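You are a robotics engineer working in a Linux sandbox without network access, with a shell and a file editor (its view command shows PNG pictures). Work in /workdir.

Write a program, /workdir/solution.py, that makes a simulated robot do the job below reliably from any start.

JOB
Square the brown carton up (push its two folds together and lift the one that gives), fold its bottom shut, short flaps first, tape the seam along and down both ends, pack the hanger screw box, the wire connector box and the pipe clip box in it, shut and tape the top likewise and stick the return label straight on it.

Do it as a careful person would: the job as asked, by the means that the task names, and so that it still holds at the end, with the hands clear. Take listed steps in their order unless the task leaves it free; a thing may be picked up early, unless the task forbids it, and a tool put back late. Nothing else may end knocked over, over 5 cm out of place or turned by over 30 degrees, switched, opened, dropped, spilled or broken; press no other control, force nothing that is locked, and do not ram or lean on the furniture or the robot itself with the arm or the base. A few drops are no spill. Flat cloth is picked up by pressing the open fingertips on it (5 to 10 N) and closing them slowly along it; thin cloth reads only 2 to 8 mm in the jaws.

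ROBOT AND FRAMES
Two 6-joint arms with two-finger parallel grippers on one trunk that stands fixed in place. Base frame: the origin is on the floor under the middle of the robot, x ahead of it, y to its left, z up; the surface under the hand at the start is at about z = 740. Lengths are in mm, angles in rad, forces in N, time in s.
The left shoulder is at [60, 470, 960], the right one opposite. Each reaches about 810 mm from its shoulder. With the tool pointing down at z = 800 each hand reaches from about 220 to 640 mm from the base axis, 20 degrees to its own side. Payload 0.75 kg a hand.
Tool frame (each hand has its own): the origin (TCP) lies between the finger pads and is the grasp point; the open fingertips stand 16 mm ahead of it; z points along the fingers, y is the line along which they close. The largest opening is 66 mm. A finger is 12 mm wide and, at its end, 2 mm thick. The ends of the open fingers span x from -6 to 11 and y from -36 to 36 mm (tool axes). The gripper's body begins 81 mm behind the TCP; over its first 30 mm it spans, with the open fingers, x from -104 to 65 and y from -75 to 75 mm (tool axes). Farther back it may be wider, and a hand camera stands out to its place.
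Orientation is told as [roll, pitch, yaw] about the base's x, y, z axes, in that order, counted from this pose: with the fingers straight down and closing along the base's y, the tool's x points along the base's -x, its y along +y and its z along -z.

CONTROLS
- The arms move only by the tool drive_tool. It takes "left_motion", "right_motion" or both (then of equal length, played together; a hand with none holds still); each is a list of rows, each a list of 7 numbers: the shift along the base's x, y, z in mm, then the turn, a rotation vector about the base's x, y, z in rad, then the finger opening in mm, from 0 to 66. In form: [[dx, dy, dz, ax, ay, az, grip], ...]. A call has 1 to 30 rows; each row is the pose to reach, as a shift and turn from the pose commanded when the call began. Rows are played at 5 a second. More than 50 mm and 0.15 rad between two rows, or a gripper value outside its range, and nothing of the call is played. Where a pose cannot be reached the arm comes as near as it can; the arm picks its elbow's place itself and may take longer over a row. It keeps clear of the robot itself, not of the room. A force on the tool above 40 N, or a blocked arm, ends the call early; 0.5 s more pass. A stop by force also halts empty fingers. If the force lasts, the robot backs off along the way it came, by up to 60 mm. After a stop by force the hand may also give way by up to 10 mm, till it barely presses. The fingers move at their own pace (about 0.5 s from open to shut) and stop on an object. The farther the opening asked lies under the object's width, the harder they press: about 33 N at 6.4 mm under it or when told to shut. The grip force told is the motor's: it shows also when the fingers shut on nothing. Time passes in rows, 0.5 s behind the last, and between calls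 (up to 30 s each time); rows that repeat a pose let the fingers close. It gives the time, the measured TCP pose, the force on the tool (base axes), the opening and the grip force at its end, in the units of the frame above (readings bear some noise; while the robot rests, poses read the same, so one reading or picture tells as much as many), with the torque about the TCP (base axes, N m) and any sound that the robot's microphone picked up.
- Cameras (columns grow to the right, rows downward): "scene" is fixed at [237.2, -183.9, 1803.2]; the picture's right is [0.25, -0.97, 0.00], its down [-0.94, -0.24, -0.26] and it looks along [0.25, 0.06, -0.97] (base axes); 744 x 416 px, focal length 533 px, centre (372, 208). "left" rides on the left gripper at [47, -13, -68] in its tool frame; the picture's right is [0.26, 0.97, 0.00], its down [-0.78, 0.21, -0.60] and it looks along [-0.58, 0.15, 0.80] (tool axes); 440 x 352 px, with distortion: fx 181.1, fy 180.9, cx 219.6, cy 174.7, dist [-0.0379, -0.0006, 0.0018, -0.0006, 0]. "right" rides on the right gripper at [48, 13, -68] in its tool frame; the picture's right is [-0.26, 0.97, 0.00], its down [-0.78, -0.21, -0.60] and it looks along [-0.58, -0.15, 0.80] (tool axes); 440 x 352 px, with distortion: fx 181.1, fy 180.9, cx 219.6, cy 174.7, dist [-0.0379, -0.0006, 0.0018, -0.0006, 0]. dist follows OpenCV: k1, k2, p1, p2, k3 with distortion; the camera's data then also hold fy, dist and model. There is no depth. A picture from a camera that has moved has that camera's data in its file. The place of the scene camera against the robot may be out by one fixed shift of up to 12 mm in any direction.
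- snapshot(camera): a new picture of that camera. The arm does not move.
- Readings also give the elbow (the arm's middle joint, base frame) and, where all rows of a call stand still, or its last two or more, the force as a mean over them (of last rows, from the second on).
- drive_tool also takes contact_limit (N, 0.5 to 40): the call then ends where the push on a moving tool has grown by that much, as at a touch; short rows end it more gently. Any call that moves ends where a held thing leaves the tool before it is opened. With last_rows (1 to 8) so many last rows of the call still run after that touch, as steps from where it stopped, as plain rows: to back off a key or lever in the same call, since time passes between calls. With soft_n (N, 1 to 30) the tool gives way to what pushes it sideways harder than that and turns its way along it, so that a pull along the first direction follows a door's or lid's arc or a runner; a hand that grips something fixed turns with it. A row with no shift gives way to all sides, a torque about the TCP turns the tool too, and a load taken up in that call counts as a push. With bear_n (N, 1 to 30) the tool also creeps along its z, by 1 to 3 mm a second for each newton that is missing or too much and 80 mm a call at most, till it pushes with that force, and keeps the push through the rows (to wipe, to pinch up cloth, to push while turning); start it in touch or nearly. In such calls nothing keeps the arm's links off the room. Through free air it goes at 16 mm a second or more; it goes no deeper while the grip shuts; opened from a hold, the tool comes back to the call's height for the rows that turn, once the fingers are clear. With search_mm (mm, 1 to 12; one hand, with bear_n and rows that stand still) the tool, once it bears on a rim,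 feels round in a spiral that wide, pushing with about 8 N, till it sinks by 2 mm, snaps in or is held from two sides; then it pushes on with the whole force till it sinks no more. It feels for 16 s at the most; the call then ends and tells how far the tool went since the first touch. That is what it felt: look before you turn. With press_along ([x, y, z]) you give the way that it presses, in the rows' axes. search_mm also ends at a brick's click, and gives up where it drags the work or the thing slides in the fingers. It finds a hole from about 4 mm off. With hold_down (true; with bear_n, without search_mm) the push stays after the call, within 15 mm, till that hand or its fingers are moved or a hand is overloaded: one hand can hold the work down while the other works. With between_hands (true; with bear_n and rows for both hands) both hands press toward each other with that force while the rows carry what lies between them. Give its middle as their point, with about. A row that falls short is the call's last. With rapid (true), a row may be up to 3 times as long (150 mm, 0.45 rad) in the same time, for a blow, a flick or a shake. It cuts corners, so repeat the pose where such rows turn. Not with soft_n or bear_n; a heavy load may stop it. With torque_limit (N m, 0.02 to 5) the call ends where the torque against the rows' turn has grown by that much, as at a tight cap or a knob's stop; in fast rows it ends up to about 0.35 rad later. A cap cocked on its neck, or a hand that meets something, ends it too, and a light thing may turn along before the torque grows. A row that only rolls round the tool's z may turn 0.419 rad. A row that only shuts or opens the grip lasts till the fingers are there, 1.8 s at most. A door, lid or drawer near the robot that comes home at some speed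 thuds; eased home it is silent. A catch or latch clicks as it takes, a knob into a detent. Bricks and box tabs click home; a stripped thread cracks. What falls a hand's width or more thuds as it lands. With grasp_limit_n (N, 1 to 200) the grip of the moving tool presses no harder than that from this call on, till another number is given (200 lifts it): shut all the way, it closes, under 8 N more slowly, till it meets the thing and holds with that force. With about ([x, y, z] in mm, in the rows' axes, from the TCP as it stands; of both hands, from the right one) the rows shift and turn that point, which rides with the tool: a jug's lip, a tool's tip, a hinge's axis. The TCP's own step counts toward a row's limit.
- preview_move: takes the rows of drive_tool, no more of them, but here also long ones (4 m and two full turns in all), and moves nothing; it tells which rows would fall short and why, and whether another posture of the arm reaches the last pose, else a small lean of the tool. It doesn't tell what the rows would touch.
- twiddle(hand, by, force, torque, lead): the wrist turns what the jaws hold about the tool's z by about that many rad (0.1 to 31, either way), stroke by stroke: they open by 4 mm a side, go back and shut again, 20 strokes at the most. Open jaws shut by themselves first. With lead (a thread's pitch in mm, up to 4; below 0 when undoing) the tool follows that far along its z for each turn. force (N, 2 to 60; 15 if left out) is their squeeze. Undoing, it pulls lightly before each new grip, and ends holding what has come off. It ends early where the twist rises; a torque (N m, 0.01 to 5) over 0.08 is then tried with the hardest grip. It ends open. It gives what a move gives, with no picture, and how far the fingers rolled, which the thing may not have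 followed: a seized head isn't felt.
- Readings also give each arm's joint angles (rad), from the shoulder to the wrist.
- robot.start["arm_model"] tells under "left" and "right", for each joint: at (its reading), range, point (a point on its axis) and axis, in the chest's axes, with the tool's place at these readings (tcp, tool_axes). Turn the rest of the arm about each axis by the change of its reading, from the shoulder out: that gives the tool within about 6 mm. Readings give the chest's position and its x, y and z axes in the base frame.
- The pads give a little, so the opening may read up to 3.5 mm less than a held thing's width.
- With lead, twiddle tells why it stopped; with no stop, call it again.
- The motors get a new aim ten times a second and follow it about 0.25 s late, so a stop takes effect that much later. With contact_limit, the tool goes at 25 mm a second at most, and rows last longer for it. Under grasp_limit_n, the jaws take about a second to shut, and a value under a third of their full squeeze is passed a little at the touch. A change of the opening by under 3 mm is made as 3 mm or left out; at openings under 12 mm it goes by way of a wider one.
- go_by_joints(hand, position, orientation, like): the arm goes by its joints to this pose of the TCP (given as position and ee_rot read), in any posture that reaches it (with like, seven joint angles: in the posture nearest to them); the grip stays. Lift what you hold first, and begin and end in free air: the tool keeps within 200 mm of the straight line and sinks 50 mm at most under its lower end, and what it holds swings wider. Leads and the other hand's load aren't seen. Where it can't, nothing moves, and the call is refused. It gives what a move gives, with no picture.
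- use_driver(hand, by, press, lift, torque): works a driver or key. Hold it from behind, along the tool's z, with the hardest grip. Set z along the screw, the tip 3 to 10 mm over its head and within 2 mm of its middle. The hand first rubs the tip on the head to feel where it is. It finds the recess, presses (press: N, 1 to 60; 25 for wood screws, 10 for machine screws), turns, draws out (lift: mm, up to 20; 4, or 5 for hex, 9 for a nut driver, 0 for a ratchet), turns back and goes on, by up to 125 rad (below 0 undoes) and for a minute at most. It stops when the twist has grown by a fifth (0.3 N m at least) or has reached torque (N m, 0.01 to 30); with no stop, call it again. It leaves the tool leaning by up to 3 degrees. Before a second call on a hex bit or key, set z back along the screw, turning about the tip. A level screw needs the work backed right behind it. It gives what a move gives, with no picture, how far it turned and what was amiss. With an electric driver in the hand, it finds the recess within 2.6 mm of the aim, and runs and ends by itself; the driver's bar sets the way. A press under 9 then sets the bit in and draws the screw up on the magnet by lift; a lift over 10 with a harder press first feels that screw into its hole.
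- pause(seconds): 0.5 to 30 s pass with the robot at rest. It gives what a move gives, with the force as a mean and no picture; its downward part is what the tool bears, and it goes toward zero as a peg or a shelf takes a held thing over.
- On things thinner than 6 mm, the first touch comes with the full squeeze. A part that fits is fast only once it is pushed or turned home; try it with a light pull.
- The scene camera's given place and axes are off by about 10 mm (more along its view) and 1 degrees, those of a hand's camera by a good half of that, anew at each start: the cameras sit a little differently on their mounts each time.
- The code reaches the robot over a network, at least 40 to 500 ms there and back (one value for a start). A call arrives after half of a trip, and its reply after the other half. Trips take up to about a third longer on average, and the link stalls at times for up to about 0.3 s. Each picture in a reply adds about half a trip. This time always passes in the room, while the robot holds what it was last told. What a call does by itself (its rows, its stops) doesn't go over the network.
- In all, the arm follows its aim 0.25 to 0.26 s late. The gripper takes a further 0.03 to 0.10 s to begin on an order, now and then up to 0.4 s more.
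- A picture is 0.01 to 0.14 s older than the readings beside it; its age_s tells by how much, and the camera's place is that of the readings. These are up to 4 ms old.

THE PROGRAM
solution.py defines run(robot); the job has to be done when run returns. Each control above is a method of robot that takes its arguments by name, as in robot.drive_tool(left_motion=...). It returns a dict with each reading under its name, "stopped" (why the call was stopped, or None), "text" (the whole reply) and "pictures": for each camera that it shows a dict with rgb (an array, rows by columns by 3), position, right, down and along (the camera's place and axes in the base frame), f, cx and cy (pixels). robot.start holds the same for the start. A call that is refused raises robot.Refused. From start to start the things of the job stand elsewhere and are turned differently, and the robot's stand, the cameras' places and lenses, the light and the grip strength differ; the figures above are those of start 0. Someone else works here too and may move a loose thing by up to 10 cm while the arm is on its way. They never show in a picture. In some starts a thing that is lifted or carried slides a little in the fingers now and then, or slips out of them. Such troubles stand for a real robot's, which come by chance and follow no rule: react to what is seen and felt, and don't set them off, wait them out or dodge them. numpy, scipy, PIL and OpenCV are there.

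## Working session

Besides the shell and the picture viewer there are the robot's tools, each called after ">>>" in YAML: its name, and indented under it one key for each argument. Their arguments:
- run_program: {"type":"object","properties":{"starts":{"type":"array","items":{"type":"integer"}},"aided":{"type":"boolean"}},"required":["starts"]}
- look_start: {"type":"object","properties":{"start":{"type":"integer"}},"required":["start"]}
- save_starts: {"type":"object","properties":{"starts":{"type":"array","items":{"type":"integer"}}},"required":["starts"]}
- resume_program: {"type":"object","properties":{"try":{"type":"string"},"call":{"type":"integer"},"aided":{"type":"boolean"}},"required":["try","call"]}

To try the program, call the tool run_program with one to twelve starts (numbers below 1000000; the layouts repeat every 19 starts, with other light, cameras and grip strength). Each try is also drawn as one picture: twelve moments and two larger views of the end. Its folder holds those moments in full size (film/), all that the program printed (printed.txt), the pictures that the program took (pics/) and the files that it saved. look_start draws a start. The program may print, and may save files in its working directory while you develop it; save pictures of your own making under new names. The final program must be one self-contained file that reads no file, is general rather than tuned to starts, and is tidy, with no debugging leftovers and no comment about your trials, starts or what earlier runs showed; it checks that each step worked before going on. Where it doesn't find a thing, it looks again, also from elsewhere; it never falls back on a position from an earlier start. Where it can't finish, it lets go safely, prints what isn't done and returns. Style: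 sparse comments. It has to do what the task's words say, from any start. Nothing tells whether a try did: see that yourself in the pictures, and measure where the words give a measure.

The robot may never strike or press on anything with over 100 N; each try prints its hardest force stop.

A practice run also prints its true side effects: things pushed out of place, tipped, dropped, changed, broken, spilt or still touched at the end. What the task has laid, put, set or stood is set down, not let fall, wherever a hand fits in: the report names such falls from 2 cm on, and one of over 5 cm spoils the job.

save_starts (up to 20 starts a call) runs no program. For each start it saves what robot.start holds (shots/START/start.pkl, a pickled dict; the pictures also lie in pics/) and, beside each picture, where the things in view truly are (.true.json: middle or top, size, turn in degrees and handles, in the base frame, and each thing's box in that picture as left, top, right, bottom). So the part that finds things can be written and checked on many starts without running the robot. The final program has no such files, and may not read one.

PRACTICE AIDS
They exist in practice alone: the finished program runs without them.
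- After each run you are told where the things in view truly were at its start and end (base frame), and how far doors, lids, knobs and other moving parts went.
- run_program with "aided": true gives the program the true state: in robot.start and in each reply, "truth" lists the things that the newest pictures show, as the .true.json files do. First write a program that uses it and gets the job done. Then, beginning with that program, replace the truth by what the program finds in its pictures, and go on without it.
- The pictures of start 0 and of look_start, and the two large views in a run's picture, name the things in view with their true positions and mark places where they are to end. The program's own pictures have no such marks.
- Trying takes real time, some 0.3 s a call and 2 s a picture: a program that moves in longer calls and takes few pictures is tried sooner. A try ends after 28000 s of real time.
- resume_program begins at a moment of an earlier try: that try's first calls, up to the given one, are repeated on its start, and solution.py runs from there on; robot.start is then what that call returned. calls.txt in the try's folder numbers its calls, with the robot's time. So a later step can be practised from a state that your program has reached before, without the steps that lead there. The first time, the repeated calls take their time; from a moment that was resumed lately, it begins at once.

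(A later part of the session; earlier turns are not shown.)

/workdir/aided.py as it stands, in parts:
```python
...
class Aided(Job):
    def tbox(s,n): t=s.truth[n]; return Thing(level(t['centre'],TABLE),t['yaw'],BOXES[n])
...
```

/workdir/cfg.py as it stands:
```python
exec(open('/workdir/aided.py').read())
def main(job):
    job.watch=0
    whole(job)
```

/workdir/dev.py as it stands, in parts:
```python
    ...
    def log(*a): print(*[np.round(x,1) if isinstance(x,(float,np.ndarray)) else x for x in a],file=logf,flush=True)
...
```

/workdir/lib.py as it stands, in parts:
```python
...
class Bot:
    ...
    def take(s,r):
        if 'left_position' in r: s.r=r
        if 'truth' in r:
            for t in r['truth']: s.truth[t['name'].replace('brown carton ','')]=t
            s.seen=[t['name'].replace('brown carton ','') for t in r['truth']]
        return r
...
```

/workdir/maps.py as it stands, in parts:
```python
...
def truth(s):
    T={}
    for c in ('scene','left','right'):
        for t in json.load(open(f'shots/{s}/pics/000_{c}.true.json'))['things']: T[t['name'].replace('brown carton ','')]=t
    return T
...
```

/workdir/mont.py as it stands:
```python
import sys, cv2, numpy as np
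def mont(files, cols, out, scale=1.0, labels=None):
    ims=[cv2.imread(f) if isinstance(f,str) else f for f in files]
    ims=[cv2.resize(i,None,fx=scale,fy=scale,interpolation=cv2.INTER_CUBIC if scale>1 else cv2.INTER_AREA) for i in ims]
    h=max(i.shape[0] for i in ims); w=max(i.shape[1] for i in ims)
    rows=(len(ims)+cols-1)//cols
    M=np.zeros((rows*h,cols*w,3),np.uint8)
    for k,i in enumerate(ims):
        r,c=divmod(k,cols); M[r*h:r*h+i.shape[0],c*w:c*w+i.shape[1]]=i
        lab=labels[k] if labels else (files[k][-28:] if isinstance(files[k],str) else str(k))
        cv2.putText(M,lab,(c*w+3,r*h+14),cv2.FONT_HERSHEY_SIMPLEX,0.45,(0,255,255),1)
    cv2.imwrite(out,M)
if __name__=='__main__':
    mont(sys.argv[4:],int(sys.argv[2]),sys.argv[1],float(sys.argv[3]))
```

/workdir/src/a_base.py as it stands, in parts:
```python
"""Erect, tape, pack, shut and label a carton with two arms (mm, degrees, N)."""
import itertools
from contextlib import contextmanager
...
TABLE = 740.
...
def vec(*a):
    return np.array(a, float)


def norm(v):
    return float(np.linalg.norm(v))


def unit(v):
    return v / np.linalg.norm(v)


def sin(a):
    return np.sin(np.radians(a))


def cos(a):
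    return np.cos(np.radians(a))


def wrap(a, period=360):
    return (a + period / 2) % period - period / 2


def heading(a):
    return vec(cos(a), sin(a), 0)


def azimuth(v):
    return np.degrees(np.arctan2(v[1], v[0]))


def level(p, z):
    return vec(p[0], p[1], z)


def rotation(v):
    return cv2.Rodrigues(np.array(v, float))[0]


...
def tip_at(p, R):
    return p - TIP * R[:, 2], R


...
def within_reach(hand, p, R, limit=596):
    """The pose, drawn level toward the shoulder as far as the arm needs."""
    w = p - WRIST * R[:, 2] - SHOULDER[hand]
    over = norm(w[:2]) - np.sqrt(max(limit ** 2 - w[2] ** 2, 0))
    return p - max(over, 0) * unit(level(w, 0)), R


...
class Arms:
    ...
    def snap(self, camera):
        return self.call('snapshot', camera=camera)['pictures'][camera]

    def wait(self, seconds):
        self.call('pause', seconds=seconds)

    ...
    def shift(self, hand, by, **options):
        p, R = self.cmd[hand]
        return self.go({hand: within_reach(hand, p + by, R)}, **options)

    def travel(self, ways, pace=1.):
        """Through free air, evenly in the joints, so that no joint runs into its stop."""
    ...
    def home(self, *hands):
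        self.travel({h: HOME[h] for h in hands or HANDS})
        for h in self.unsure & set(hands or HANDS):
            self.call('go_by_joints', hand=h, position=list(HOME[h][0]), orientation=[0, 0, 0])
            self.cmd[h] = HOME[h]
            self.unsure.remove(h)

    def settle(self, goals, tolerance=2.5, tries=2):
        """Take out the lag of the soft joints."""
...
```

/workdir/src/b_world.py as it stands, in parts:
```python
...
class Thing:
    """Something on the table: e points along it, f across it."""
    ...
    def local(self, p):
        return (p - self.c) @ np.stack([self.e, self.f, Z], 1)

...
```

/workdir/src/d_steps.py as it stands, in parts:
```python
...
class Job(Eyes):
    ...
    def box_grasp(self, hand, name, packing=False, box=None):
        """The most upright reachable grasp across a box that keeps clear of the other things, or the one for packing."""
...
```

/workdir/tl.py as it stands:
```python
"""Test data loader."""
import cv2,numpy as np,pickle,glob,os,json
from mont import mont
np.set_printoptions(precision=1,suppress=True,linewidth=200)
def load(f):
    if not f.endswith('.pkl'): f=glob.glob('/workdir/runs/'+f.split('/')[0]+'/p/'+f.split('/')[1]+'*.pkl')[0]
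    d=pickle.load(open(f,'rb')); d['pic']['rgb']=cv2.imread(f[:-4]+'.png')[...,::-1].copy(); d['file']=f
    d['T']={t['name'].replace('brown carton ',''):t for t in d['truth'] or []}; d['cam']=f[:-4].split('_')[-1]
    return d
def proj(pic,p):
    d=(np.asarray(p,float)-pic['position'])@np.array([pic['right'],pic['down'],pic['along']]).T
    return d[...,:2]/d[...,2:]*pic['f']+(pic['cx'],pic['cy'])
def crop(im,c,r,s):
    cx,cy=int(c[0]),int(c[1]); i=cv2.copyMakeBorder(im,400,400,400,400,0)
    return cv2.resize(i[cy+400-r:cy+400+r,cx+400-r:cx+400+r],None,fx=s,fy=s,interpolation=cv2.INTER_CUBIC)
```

View /workdir/v/a.png

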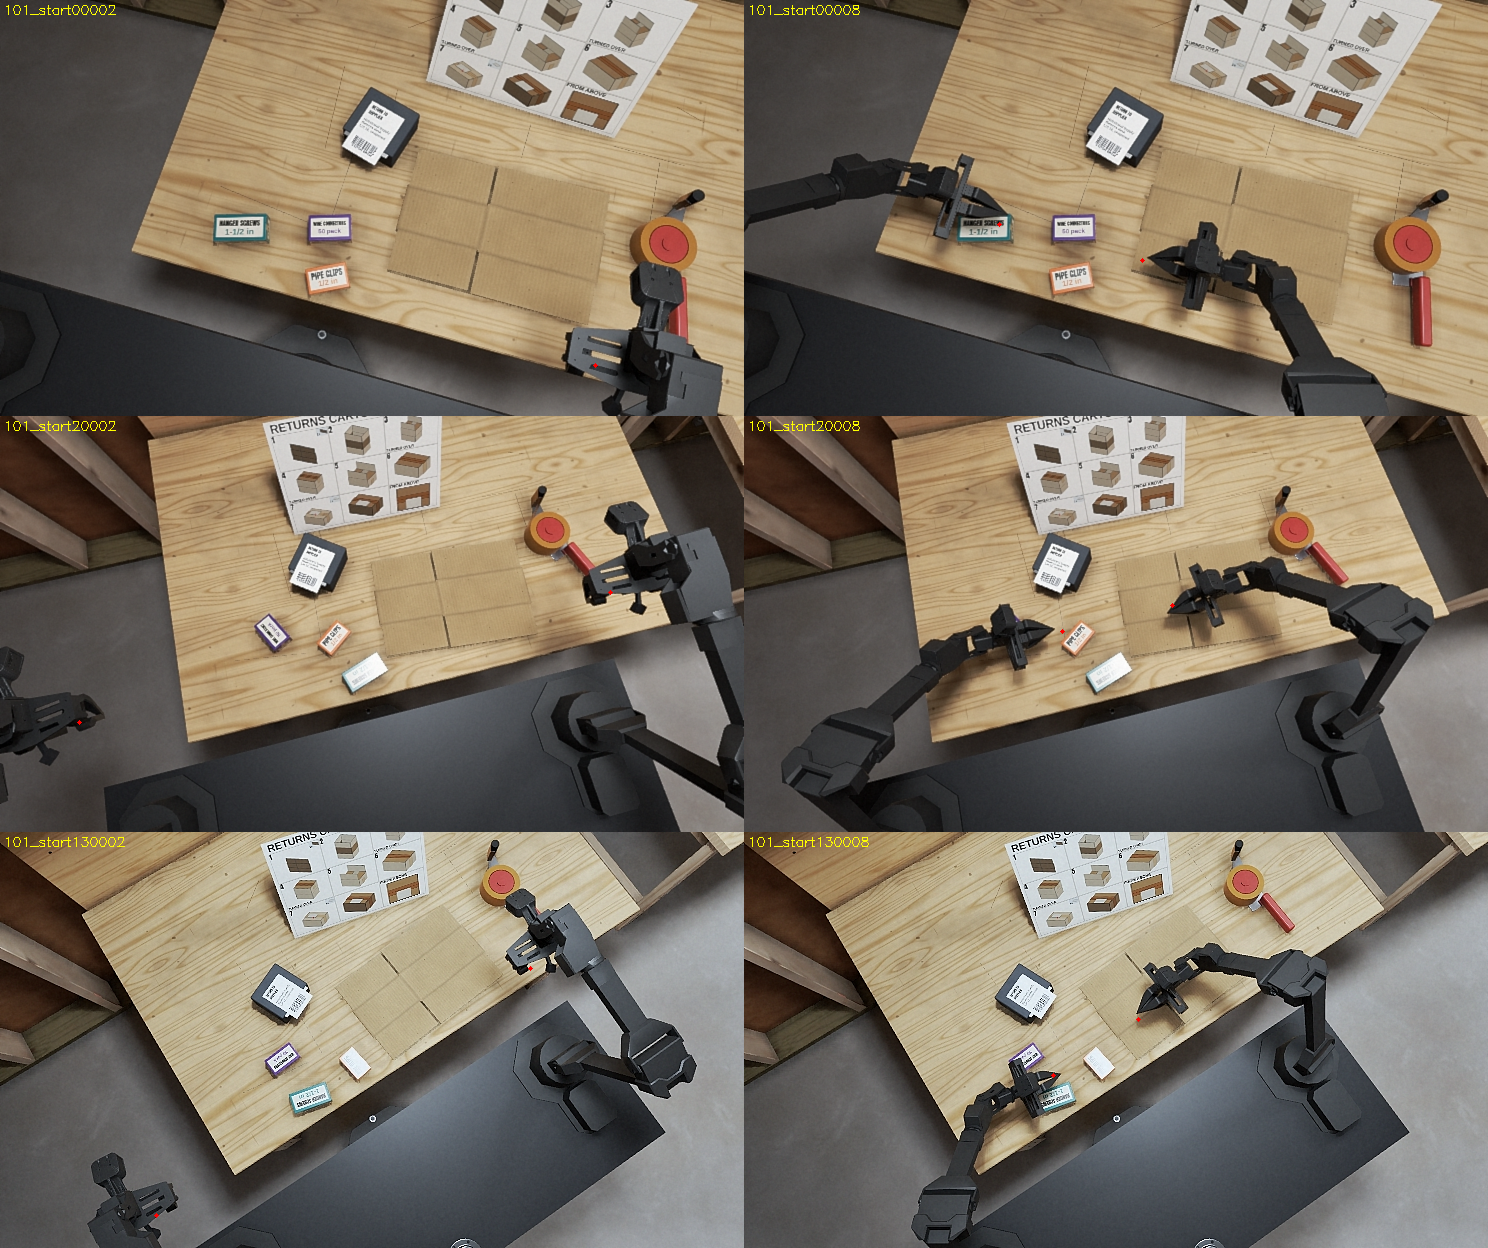

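```bash
cd /workdir && echo "
if os.path.exists('/workdir/v/a.png'): os.remove('/workdir/v/a.png')" >> tl.py && python3 - <<'E'
from tl import *
out=[];lab=[]
for r in ['101_start0','101_start1','101_start13']:
  fs=[f for f in sorted(glob.glob(f'runs/{r}/p/*scene.pkl'))]
  sel=[]
  for f in fs:
    d=pickle.load(open(f,'rb')); w=d['who'][-2]
    sel.append((f,w,d['step']))
  pick=[[s for s in sel if s[1]=='stand_up'][0],[s for s in sel if s[1]=='carry'][0],[s for s in sel if s[1]=='line_up'][0]]+[s for s in sel if s[1]=='shut'][:2]+[[s for s in sel if s[1]=='hover'][0]]
  for f,w,_ in pick:
    d=load(f)
    c=(400,-200 if w=='stand_up' else -70,880)
    R=int(d['pic']['f']*.235)
    out.append(cv2.resize(crop(d['pic']['rgb'][...,::-1],proj(d['pic'],c),R,1),(290,290),interpolation=cv2.INTER_CUBIC)); lab.append(r[4:]+' '+f[-14:-10]+w)
mont(out,6,'v/a.png',1,lab)
E
```

```text
(no output)
```

View /workdir/v/a.png

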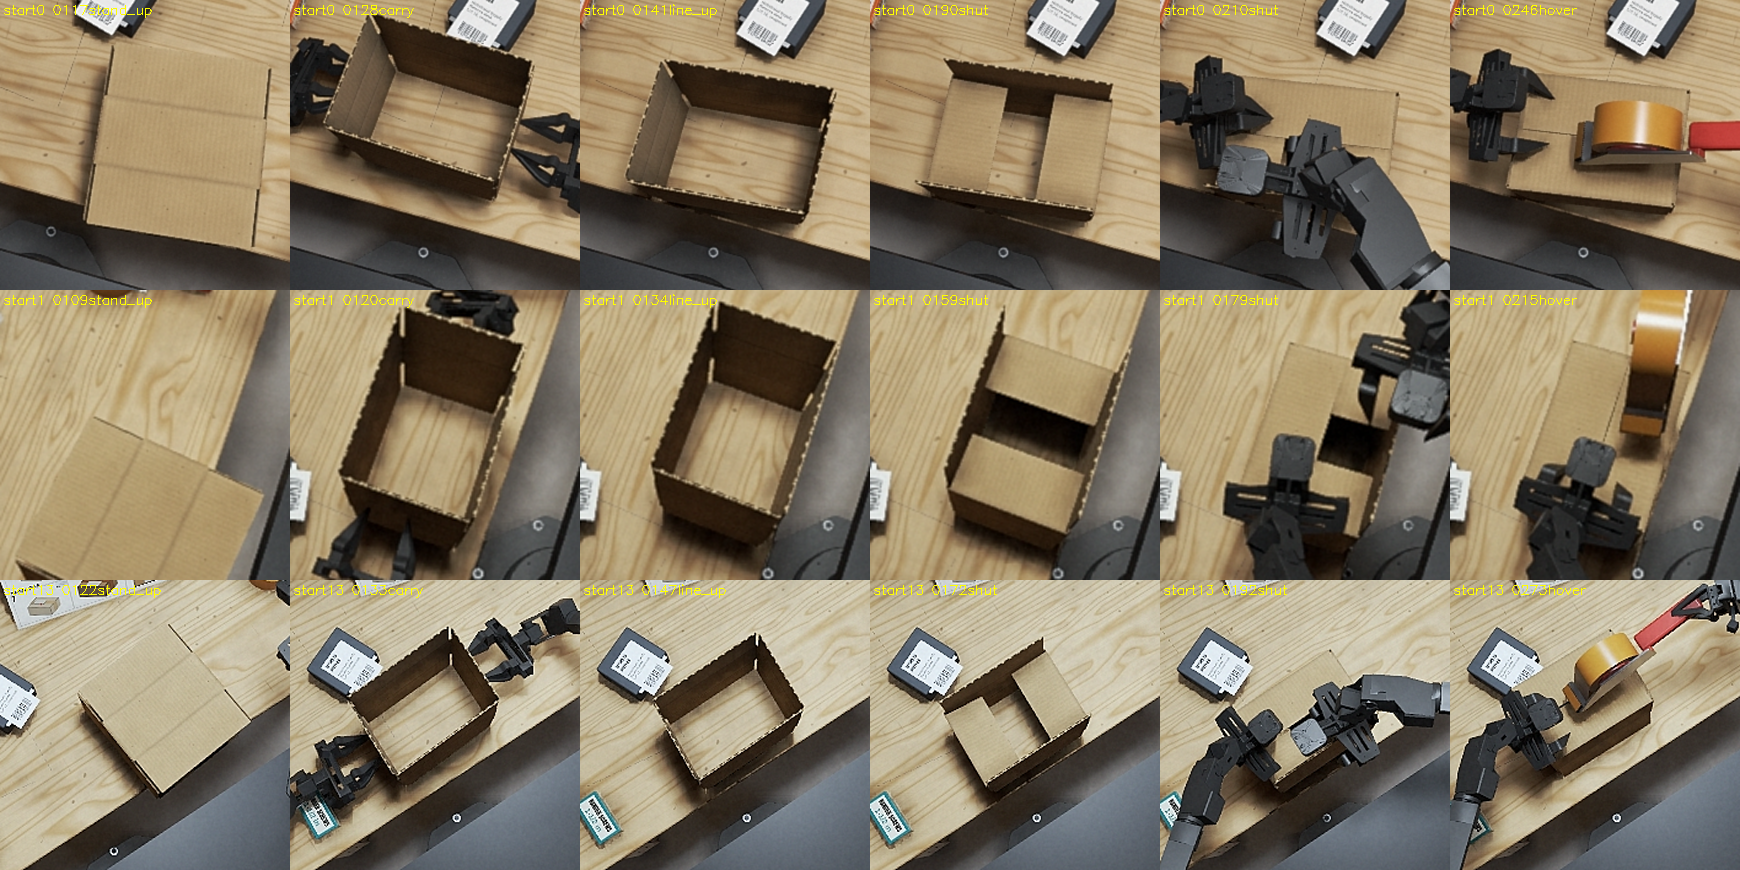

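```bash
cd /workdir && python3 - <<'E'
from tl import *
out=[];lab=[]
for n,c in (('101_start0/0190',(400,-70,880)),('101_start1/0179',(400,-70,880)),('101_start13/0122',(400,-200,880)),('101_start2/0002',(450,-250,750))):
    d=load(n); R=int(d['pic']['f']*.26); I=d['pic']['rgb'].astype(np.float32)
    L=np.log(cv2.GaussianBlur(I,(0,0),1)+8); u=L[...,0]-L[...,1]; v=L[...,1]-L[...,2]; g=np.log(I.mean(2)+8)
    hp=cv2.GaussianBlur(g,(0,0),1)-cv2.GaussianBlur(g,(0,0),2.5)
    def show(a,lo,hi): return cv2.applyColorMap(np.clip((a-lo)/(hi-lo)*255,0,255).astype(np.uint8),cv2.COLORMAP_TURBO)
    for im,t in ((d['pic']['rgb'][...,::-1],'rgb'),(show(u,.05,.35),'u'),(show(v,.2,.7),'v'),(show(g,4.4,5.5),'g'),(show(abs(hp),0,.04),'hp')):
        out.append(cv2.resize(crop(im,proj(d['pic'],c),R,1),(300,300))); lab.append(t)
mont(out,5,'v/a.png',1,lab)
E
```

```text
(no output)
```

View /workdir/v/a.png

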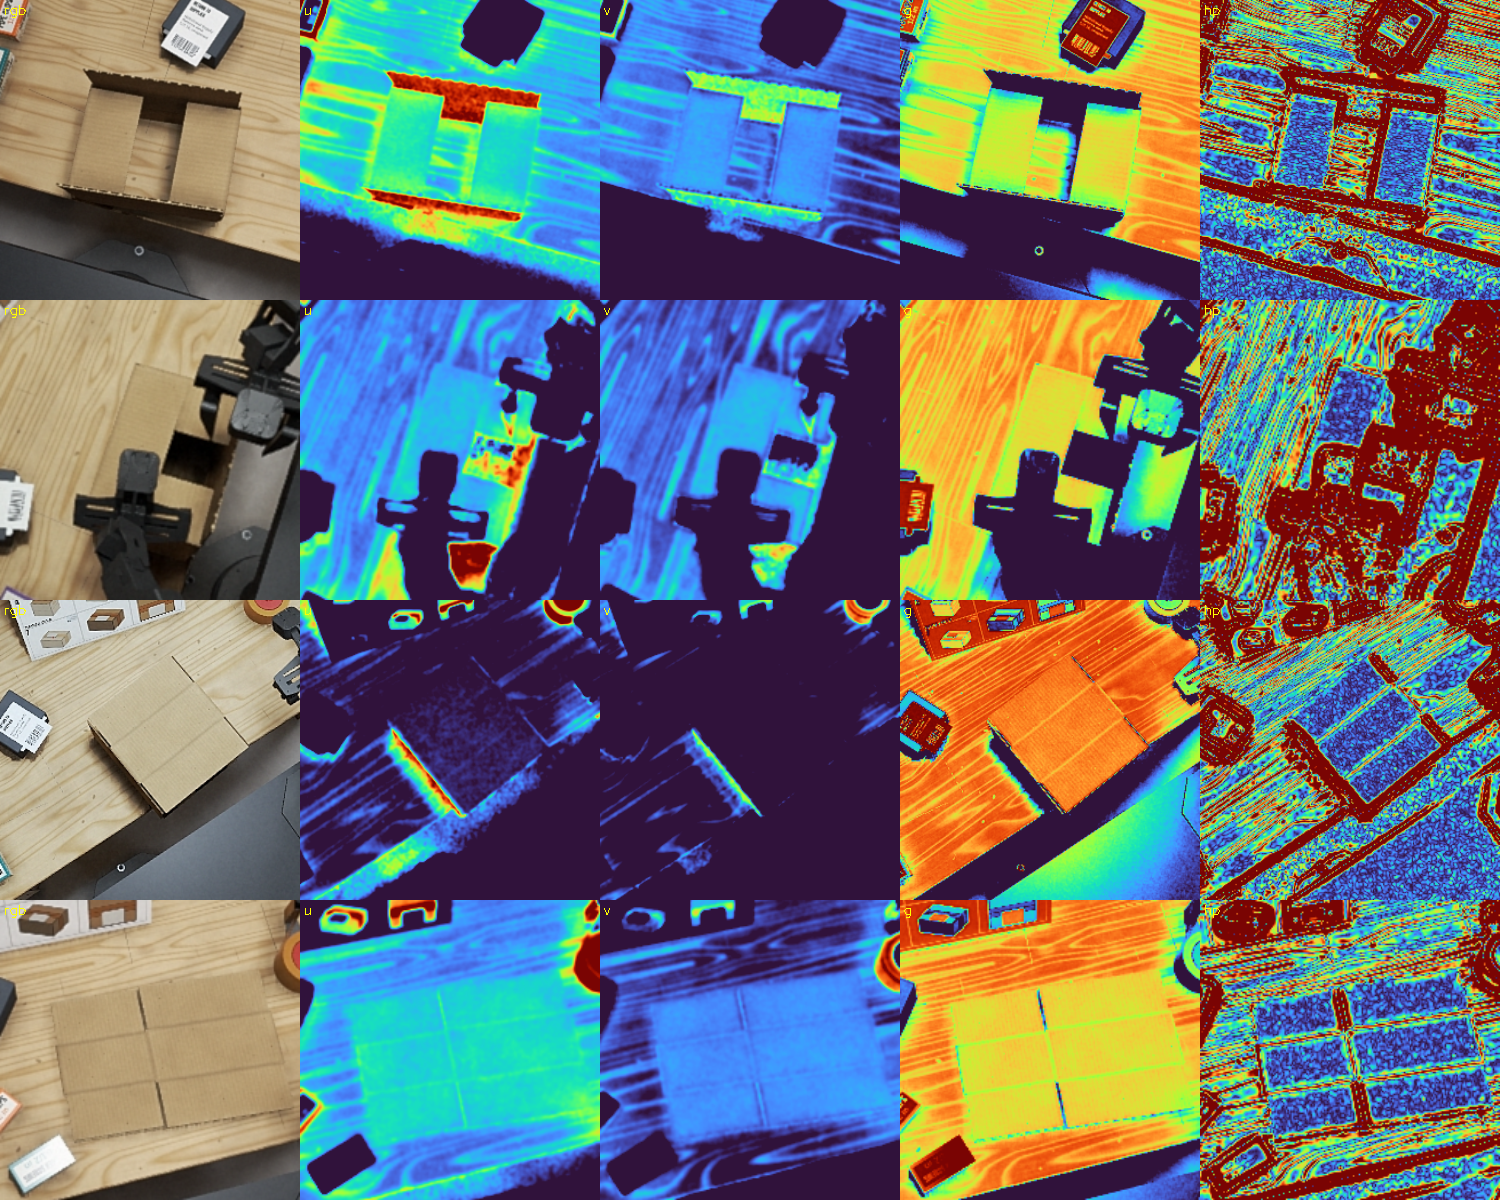

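```bash
cd /workdir && cat > src/c_core.py <<'E'
# ---------------------------------------------------------------- pictures

NOTHING, LIT, DARK, CARDBOARD, EDGES = 0, 1, 2, 3, 8


def blur(image, sigma):
    return cv2.GaussianBlur(image, (0, 0), sigma)


def ramp(x, low, high):
    """-1 at low, 1 at high."""
    return np.clip(2 * (x - low) / (high - low) - 1, -1, 1)


def disc(radius):
    return cv2.getStructuringElement(cv2.MORPH_ELLIPSE, (2 * radius + 1,) * 2)


def maximise(score, start, spread, rounds=14, count=40):
    """Cross-entropy search; gives the best score and its parameters."""
    random, mean, root = np.random.default_rng(1), vec(*start), np.diag(vec(*spread))
    best = score(mean), mean
    weights = np.log(count // 4 + .5) - np.log(np.arange(1, count // 4 + 1))
    weights /= weights.sum()
    for _ in range(rounds):
        steps = random.standard_normal((count, len(mean))) @ root.T
        scores = np.array([score(mean + step) for step in steps])
        good = steps[np.argsort(-scores)[:len(weights)]]
        if scores.max() > best[0]:
            best = scores.max(), mean + good[0]
        mean = mean + weights @ good
        root = np.linalg.cholesky(.5 * root @ root.T + .5 * (good.T * weights) @ good + 1e-9 * np.eye(len(mean)))
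    return best


class View:
    """A picture with its pinhole camera; painted models are scored against its maps of evidence."""

    def __init__(self, rgb, eye, axes, focal, centre):
        self.rgb, self.eye, self.axes, self.focal, self.centre = rgb, eye, axes, focal, centre
        self.shape = rgb.shape[:2]

    @classmethod
    def of(cls, picture):
        rgb, focal = picture['rgb'], vec(picture['f'], picture.get('fy', picture['f']))
        centre = vec(picture['cx'], picture['cy'])
        if 'dist' in picture:
            lens = np.array([[focal[0], 0, centre[0]], [0, focal[1], centre[1]], [0, 0, 1]])
            rgb = cv2.undistort(np.ascontiguousarray(rgb), lens, vec(*picture['dist']))
        u, _, vt = np.linalg.svd(np.array([picture[key] for key in ('right', 'down', 'along')], float).T)
        return cls(rgb, vec(*picture['position']), u @ vt, focal, centre)

    def moved(self, shift, swing=np.zeros(3)):
        return View(self.rgb, self.eye + shift, rotation(swing) @ self.axes, self.focal, self.centre)

    def project(self, points):
        d = (points - self.eye) @ self.axes
        return d[..., :2] / np.maximum(d[..., 2:], 5) * self.focal + self.centre

    def rays(self, pixels):
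        d = (pixels - self.centre) / self.focal
        return np.concatenate([d, np.ones_like(d[..., :1])], -1) @ self.axes.T

    def on_level(self, pixels, z):
        rays = self.rays(pixels)
        return self.eye + rays * (z - self.eye[2]) / np.minimum(rays[..., 2:], -.01)

    def facing(self, point, span, grain):
        """The picture as if turned to a point: span mm wide there, at grain mm a pixel."""
        along, n = unit(point - self.eye), int(span / grain)
        right = unit(np.cross(self.axes[:, 1], along))
        view = View(np.zeros((n, n)), self.eye, np.stack([right, np.cross(along, right), along], 1),
                    vec(1, 1) * norm(point - self.eye) / grain, vec(n, n) / 2)
        source = self.project(self.eye + 100 * view.rays(view.pixels())).astype(np.float32)
        view.rgb = cv2.remap(self.rgb, source, None, cv2.INTER_CUBIC)
        return view

    def pixels(self):
        return np.indices(self.shape)[::-1].transpose(1, 2, 0).astype(float)

    def tones(self, sigma=.8):
        """Logarithms of brightness, of red over green and of green over blue."""
        r, g, b = np.log(blur(self.rgb.astype(np.float32), sigma) + 8).transpose(2, 0, 1)
        return (r + g + b) / 3, r - g, g - b

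    def edge_maps(self, faint):
        """How clearly an edge runs through each pixel, for eight directions."""
        light, red, yellow = self.tones(.7)
        layers = np.dstack([light, 1.5 * red, yellow])
        y, x = np.mgrid[-6:7, -6:7]
        maps = []
        for a in np.arange(8) * 22.5:
            along, across = x * cos(a) + y * sin(a), y * cos(a) - x * sin(a)
            kernel = across * np.exp(-(along / 3) ** 2 / 2 - (across / .8) ** 2 / 2)
            step = np.linalg.norm(cv2.filter2D(layers, -1, kernel / abs(kernel).sum() * 2), axis=2)
            maps.append(blur(step / (step + faint), .7))
        return np.array(maps) - np.mean(maps, 0)

    def weigh(self, regions, edges):
        self.maps = np.zeros((EDGES + 8, *self.shape), np.float32)
        self.maps[1:1 + len(regions)], self.maps[EDGES:] = regions, edges
        self.index = np.arange(self.maps[0].size).reshape(self.shape)

    def paint(self, faces):
        """Faces are (corners, map, outlined), farthest first; two corners make a line."""
        canvas = np.zeros(self.shape, np.uint8)
        pixels, at = np.rint(16 * self.project(np.concatenate([face[0] for face in faces]))).astype(np.int32), 0
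        for corners, code, outlined in faces:
            ring, at = pixels[at:at + len(corners)], at + len(corners)
            if len(ring) > 2:
                cv2.fillConvexPoly(canvas, ring, int(code), 8, 4)
            if outlined:
                ring = ring.tolist()
                for a, b in zip(ring, ring[1:] + ring[:1]):
                    cv2.line(canvas, a, b, EDGES + round(math.atan2(b[1] - a[1], b[0] - a[0]) * 8 / math.pi) % 8, 1, 8, 4)
        return canvas

    def score(self, faces):
        canvas = self.paint(faces)
        x, y, w, h = cv2.boundingRect(canvas)
        part = np.s_[y:y + h, x:x + w]
        return float(self.maps.take(canvas[part] * np.int32(self.index.size) + self.index[part]).sum())


def panel(view, origin, u, v):
    """A face of the carton, dark where it stands steeply."""
    n = np.array([u[1] * v[2] - u[2] * v[1], u[2] * v[0] - u[0] * v[2], u[0] * v[1] - u[1] * v[0]])
    up = n[2] / math.sqrt(n @ n) * (1 if n @ (view.eye - origin) > 0 else -1)
    return np.array([origin, origin + u, origin + u + v, origin + v]), LIT if up > .7 else DARK if up < .25 else CARDBOARD, True


def lying_faces(view, x, y, az, angle):
    k = Thing((x, y, TABLE + 3), az)
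    angle = max(angle, 0)
    rise = (WIDTH + 2) * (sin(angle) * Z - cos(angle) * k.e)
    left, right, across = k.at(LENGTH / 2 + 1, -135.5), k.at(-LENGTH / 2 - 1, -135.5), 271 * k.f
    walls = [(left, right - left), (right + 3 * Z, rise), (left + 3 * Z, rise), (left + 3 * Z + rise, right - left)]
    if angle > 45 and k.local(view.eye)[0] < -LENGTH / 2:
        walls[1:3] = walls[2], walls[1]
    faces = []
    for i, (origin, u) in enumerate(walls):
        corners, shade, _ = panel(view, origin, u, across)
        faces.append((corners, shade if i or angle < 15 else CARDBOARD, True))
        if i > 1 and shade == LIT:
            faces += [(np.array([origin, origin + u]) + t * across, NOTHING, True) for t in (.32, .68)]
    return faces


def standing_faces(view, height, x, y, az, shear, *angles):
    """Walls, then flaps (left, right, front, back); shear turns the short walls."""
    k = Thing((x, y, height), az)
    e, f = (LENGTH / 2 + 2) * k.e, (WIDTH / 2 + 2) * heading(az - 90 + shear)
    walls, flaps = [], []
    for (middle, half, hinge), angle in zip(((e, f, 47), (-e, f, 47), (-f, e, 51), (f, e, 51)), angles):
        out = vec(half[1], -half[0], 0) / math.sqrt(half @ half)
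        out *= 1 if out @ middle > 0 else -1
        origin = k.c + middle - half + hinge * Z
        walls.append(panel(view, origin, 2 * half, (TABLE - origin[2]) * Z))
        flaps.append(panel(view, origin + .02 * half, 1.96 * half, (FLAP + 1) * (cos(angle) * Z - sin(angle) * out)))
    order = np.argsort([min(angle, 90) + 8 * (i < 2) for i, angle in enumerate(angles)])[::-1]
    return walls + [flaps[i] for i in order]


def carton_view(view, point, span=520):
    """Evidence for card: steep faces are dark and reddish, level ones smoother than wood; the grey robot says nothing."""
    view = view.facing(point, span, 2.)
    light, red, yellow = view.tones()
    warm = red + yellow
    wood = (warm > .6 * np.percentile(warm, 75)) & (light > np.percentile(light, 85) - .35)
    light -= np.median(light[wood])
    brown = ramp(warm / np.median(warm[wood]), .3, .7) / 2 + .5
    ripple = blur(light, .7) - blur(light, 1.8)
    rough = cv2.erode(cv2.blur(abs(ripple), (7, 7)), disc(5)) / np.median(abs(ripple[wood]))
    shade = ramp(light, -.4, -.9)
    dark = np.minimum(shade, ramp(warm / np.median(warm[wood]), .7, 1.3) + .5)
    lit = np.minimum(ramp(light, -.95, -.55), .35 * ramp(rough, 1., .4) + .65 * ramp(light, -.95, -.55) - .65)
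    view.weigh([brown * lit, brown * dark, brown * np.maximum(lit, .5 * dark) + brown * .3 * (1 - abs(shade))],
               (view.edge_maps(.06) - .03) * 12 * cv2.dilate(brown, disc(1)))
    return view
E
sed -i 's/^import itertools$/import itertools\nimport math/' src/a_base.py
cat >> tl.py <<'E'
import dev,time
S=dev.load()
def true_standing(d,guess):
    T=d['T']; cs=[]
    for n,t in T.items():
        if n.endswith('flap') and 'axis' in t and abs(t['axis'][2])<.2:
            pv=np.array(t['pivot'],float); a=S.azimuth(t['axis']); long=n.split()[0] in('front','back')
            if long:
                az=S.wrap(a-90,180)+90; f=S.heading(az-90); cs.append((pv-np.sign((pv-guess.c)@f)*87*f,az))
    if not cs: return None,{}
    k=S.Thing(np.mean([c for c,_ in cs],0),np.mean([a for _,a in cs])); ang={}
    up='bottom' if guess.c[2]>850 else 'top'
    for n in ('left','right','front','back'):
        m=f'{n} {up} flap'
        if m in T:
            q=k.local(np.array(T[m]['pivot'])); ang[('left' if q[0]>0 else 'right') if n in('left','right') else ('back' if q[1]>0 else 'front')]=T[m]['now']
    return k,ang
def overlay(v,faces,s=1):
    im=v.rgb[...,::-1].copy(); c=v.paint(faces); im[c>=S.EDGES]=(0,0,255); return im
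def grey(a,lo=-1,hi=1): return cv2.applyColorMap(np.clip((a-lo)/(hi-lo)*255,0,255).astype(np.uint8),cv2.COLORMAP_TURBO)
E
python3 - <<'E'
from tl import *
out=[];lab=[]
for n,c in (('101_start0/0190',(400,-70,880)),('101_start1/0179',(400,-70,880)),('101_start13/0122',(400,-200,880)),('101_start13/0192',(400,-70,880)),('101_start2/0002',(450,-250,750))):
    d=load(n); t=time.time(); v=S.carton_view(S.View.of(d['pic']),S.vec(*c)); print(time.time()-t)
    out+=[v.rgb[...,::-1],grey(v.maps[1]),grey(v.maps[2]),grey(v.maps[3]),grey(v.maps[8:].max(0),-5,5)]
mont(out,5,'v/a.png',1)
t=time.time()
for i in range(1000): v.score(S.standing_faces(v,875,430,-230,90,0,5,5,5,5))
print(time.time()-t)
E
```

```text
0.11549592018127441
0.1005105972290039
0.09880375862121582
0.0961446762084961
0.09856915473937988
0.24726128578186035
```

View /workdir/v/a.png

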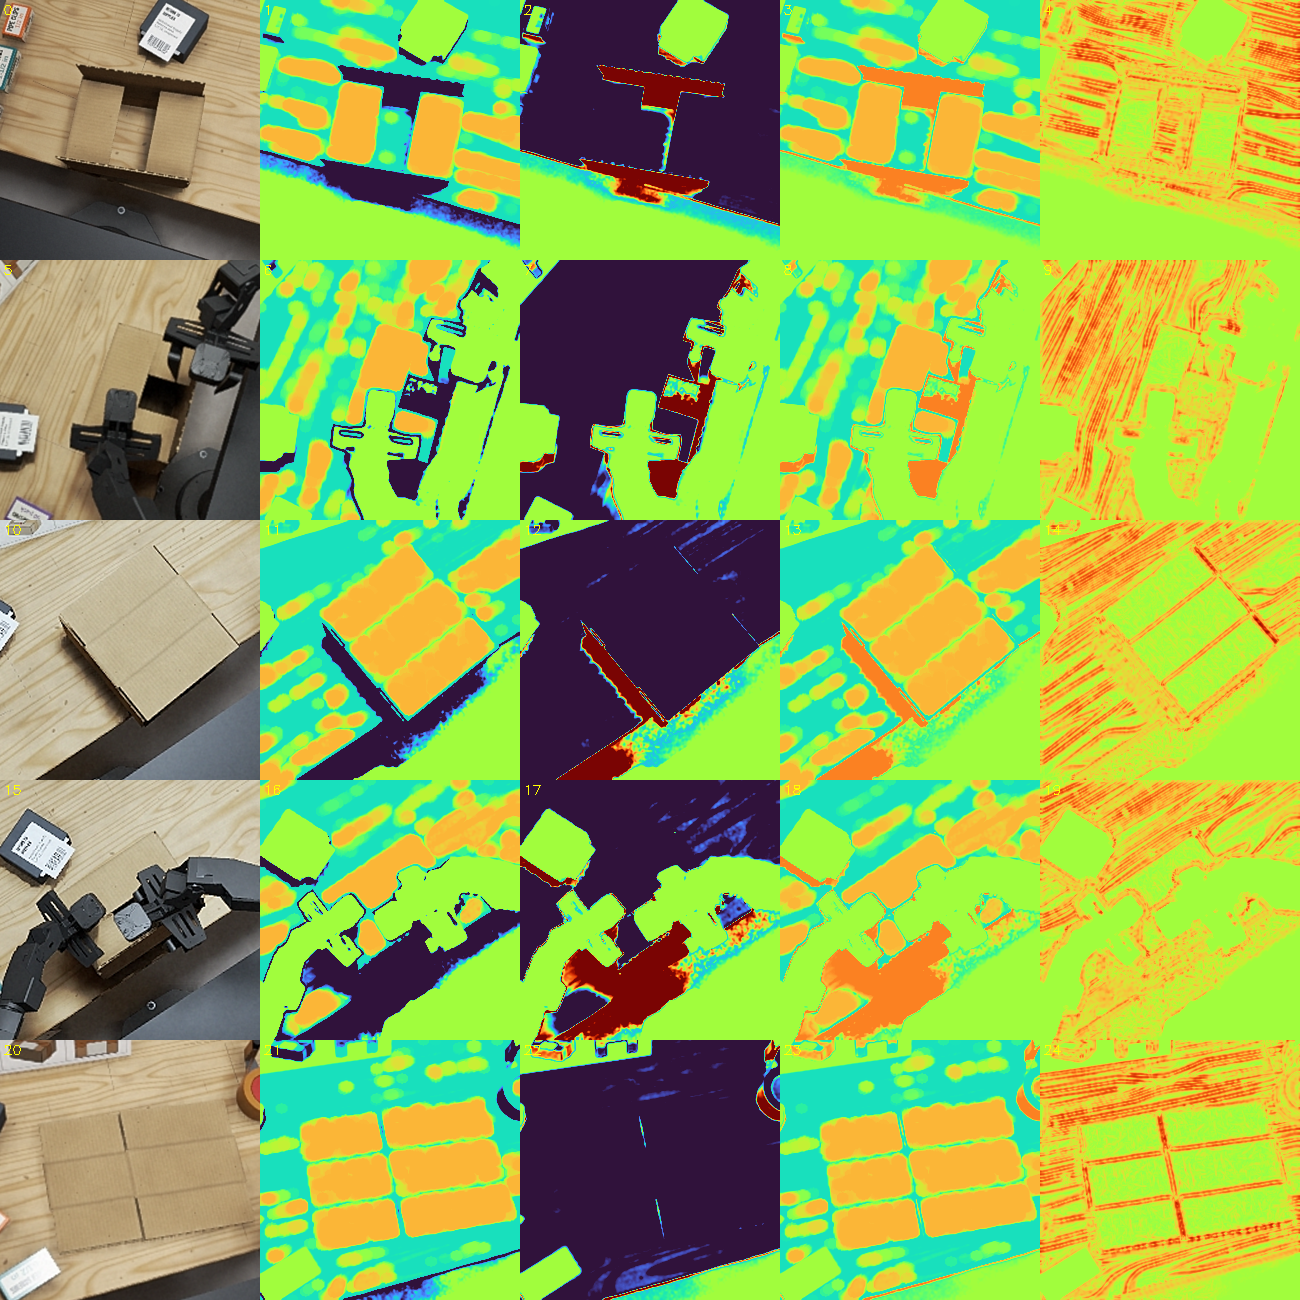

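```bash
cd /workdir && python3 - <<'E'
import re
s=open('src/c_core.py').read()
a=s.index('    def edge_maps('); b=s.index('    def weigh(')
s=s[:a]+s[b:]
s=s.replace('''        r, g, b = np.log(blur(self.rgb.astype(np.float32), sigma) + 8).transpose(2, 0, 1)
        return (r + g + b) / 3, r - g, g - b
''','''        r, g, b = np.log(blur(self.rgb.astype(np.float32), sigma) + 8).transpose(2, 0, 1)
        return np.array([(r + g + b) / 3, r - g, g - b])
''')
s=s.replace('''def maximise(''','''def steps(tones):
    """The contrast across a line through each pixel, for eight directions."""
    layers, (y, x), maps = np.dstack([tones[0], 1.5 * tones[1], tones[2]]), np.mgrid[-6:7, -6:7], []
    for a in np.arange(8) * 22.5:
        along, across = x * cos(a) + y * sin(a), y * cos(a) - x * sin(a)
        kernel = across * np.exp(-(along / 3) ** 2 / 2 - (across / .8) ** 2 / 2)
        maps.append(np.linalg.norm(cv2.filter2D(layers, -1, kernel / abs(kernel).sum() * 2), axis=2))
    return np.maximum(np.array(maps) - np.mean(maps, 0), 0)


def edge_maps(contrast, faint):
    return np.array([blur(step / (step + faint), .7) for step in contrast]) - .12


def maximise(''')
a=s.index('def carton_view(')
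s=s[:a]+'''def carton_view(view, empty, point, span=520):
    """Evidence for card: steep faces are dark, level ones smooth, and all hide the wood's grain; the grey robot says nothing."""
    view = view.facing(point, span, 2.)
    tones, old = view.tones(), empty.facing(point, span, 2.).tones()
    known = cv2.erode(np.float32(old[0] > 2.5), disc(4))
    light, warm = tones[0], tones[1] + tones[2]
    wood = (warm > .6 * np.percentile(warm, 75)) & (light > np.percentile(light, 85) - .35)
    light, warm = light - np.median(light[wood]), warm / np.median(warm[wood])
    brown = ramp(warm, .3, .7) / 2 + .5
    ripple, grain = (np.clip(t - blur(t, 2), -.05, .05) for t in (tones[0], old[0]))
    rough = cv2.erode(cv2.blur(abs(ripple), (7, 7)), disc(5)) / np.median(abs(ripple[wood]))
    change = blur(np.linalg.norm(tones - old, axis=0), 1)
    same = known * np.maximum(np.clip(blur(ripple * grain, 2.5) / (blur(grain * grain, 2.5) + 6e-5), 0, 1),
                              ramp(change, .06, .025) / 2 + .5)
    lit = np.minimum(ramp(light, -.95, -.55), .3 * ramp(rough, 1., .4) + .25 * known)
    dark = np.minimum(ramp(light, -.4, -.9), ramp(warm, .7, 1.3) + .5)
    regions = [brown * evidence * (1 - same) - same for evidence in (lit, .7 * dark, np.maximum(np.maximum(lit, .4 * dark), .2 * known))]
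    contrast = steps(tones)
    contrast = np.where(known > 0, np.minimum(contrast, steps(tones - old)), contrast)
    view.weigh(regions, 7 * edge_maps(contrast, .035) * cv2.dilate(brown, disc(1)) * (.5 + known / 2))
    return view
'''
open('src/c_core.py','w').write(s)
E
cat > src/c_eyes.py <<'E'
class Eyes(Arms):
    pass

def find_tip(view, p, R):
    """Where the shut fingers' black point shows, as a shift from where it is read, or None."""
    tip = p + TIP * R[:, 2]
    view = view.facing(tip, 190, 1.)
    light, red, yellow = view.tones(1.)
    black = np.minimum(ramp(light - np.percentile(light, 70), -.45, -.95), ramp(red + yellow, .4, .15))
    along, across = R[:, 2], R[:, 1]
    view.weigh([black, -black], 0)

    def score(x):
        point = tip + view.axes[:, :2] @ x
        wedges = [np.array([point + grow * along, point - 34 * along + width * across, point - 34 * along - width * across])
                  for grow, width in ((22, 22), (3, 11))]
        return view.score([(wedges[0], 2, False), (wedges[1], 1, False)])

    seed = max((vec(i, j) for i in range(-42, 43, 6) for j in range(-42, 43, 6)), key=score)
    best, x = maximise(score, seed, (3, 3), 6, 20)
    return best, tip + view.axes[:, :2] @ x, view
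E
python3 - <<'E'
from tl import *
out=[];lab=[]
for r in ('101_start0','101_start1','101_start2','101_start13'):
  for n in ('0008','0011'):
    d=load(r+'/'+n)
    for h,(p,R) in d['pose'].items():
        b,q,v=S.find_tip(S.View.of(d['pic']),p,R); im=v.rgb[...,::-1].copy()
        cv2.circle(im,tuple(int(x) for x in v.project(q).round()),1,(0,0,255),-1); out.append(im); lab.append('%d %s'%(b,(q-p-16*R[:,2]).round().astype(int)))
mont(out,8,'v/a.png',1.1,lab)
E
```

```text
(no output)
```

View /workdir/v/a.png

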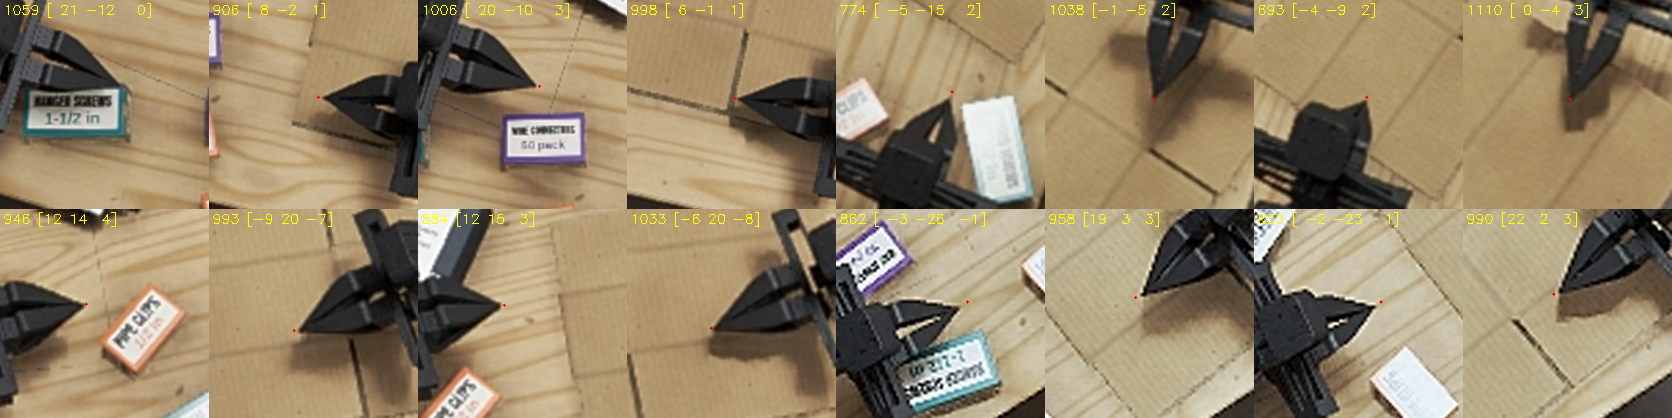

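```bash
cd /workdir && cat > cfg.py <<'E'
exec(open('/workdir/aided.py').read())
def main(s):
    s.watch=0; s.home(); s.snap('scene'); s.snap('left'); s.snap('right')
    s.travel({'right':(vec(340,-640,1040),aim(0,12))}); s.snap('right'); s.snap('scene')
    T=s.truth; l=T['return label']; a=l['yaw']+90
    s.feeder=Thing(level(l['centre'],TABLE)+14*heading(a),a,(145,118,75)); s.gun=Thing((500,-650,740),0,GUN)
    s.jaws.update(left=0,right=0)
    P=[((400,110,900),(400,-200,900),90,0,0),((400,90,870),(400,-190,870),90,45,0),((400,90,900),(400,-190,900),90,45,180),((400,90,880),(400,-190,880),90,80,90),
       ((400,90,880),(400,-190,880),90,80,-90),((420,60,950),(420,-150,950),90,27,180),((330,0,1000),(330,-200,1000),90,60,180),((450,250,860),(450,-400,860),20,10,0),
       ((480,150,880),(480,-300,880),45,55,150),((520,60,880),(520,-150,880),55,70,120),((330,200,880),(330,-330,880),70,45,-150),((400,90,900),(400,-190,900),90,45,180)]
    for l,r,az,tilt,roll in P:
        g={'left':tip_at(vec(*l),aim(-az,tilt,roll)),'right':tip_at(vec(*r),aim(az,tilt,-roll))}
        try:
            s.travel({h:(p+50*Z,R) for h,(p,R) in g.items()}); s.travel(g)
        except Failed: log('stop')
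        s.wait(.5); s.stepname='cal'
        for c in ('scene','left','right'): s.snap(c)
    s.jaws.update(left=66,right=66); s.home(); s.stepname='box'
    s.boxes={n:s.tbox(n) for n in BOXES if n in s.truth}
    for n in s.boxes:
        for h in HANDS:
            g=s.box_grasp(h,n)
            if g:
                p,R=g; s.travel({h:[within_reach(h,p+150*Z,R),(p+85*Z,R)]}); s.stepname='box '+n; s.snap(h)
                s.go({h:(p+45*Z,R)}); s.settle({h:(p+42*Z,R)},tries=1); s.snap(h); s.shift(h,120*Z); s.home(h)
    g=s.truth['red tape gun']; gun=Thing(level(g['centre'],TABLE),g['yaw'],GUN); s.stepname='gun'
    p,R=gun.at(-100,17,42),aim(gun.az,0); s.travel({'right':(p+150*Z,R)}); s.snap('right'); s.go({'right':(p+70*Z,R)}); s.snap('right'); s.home()
E
```

```text
(no output)
```

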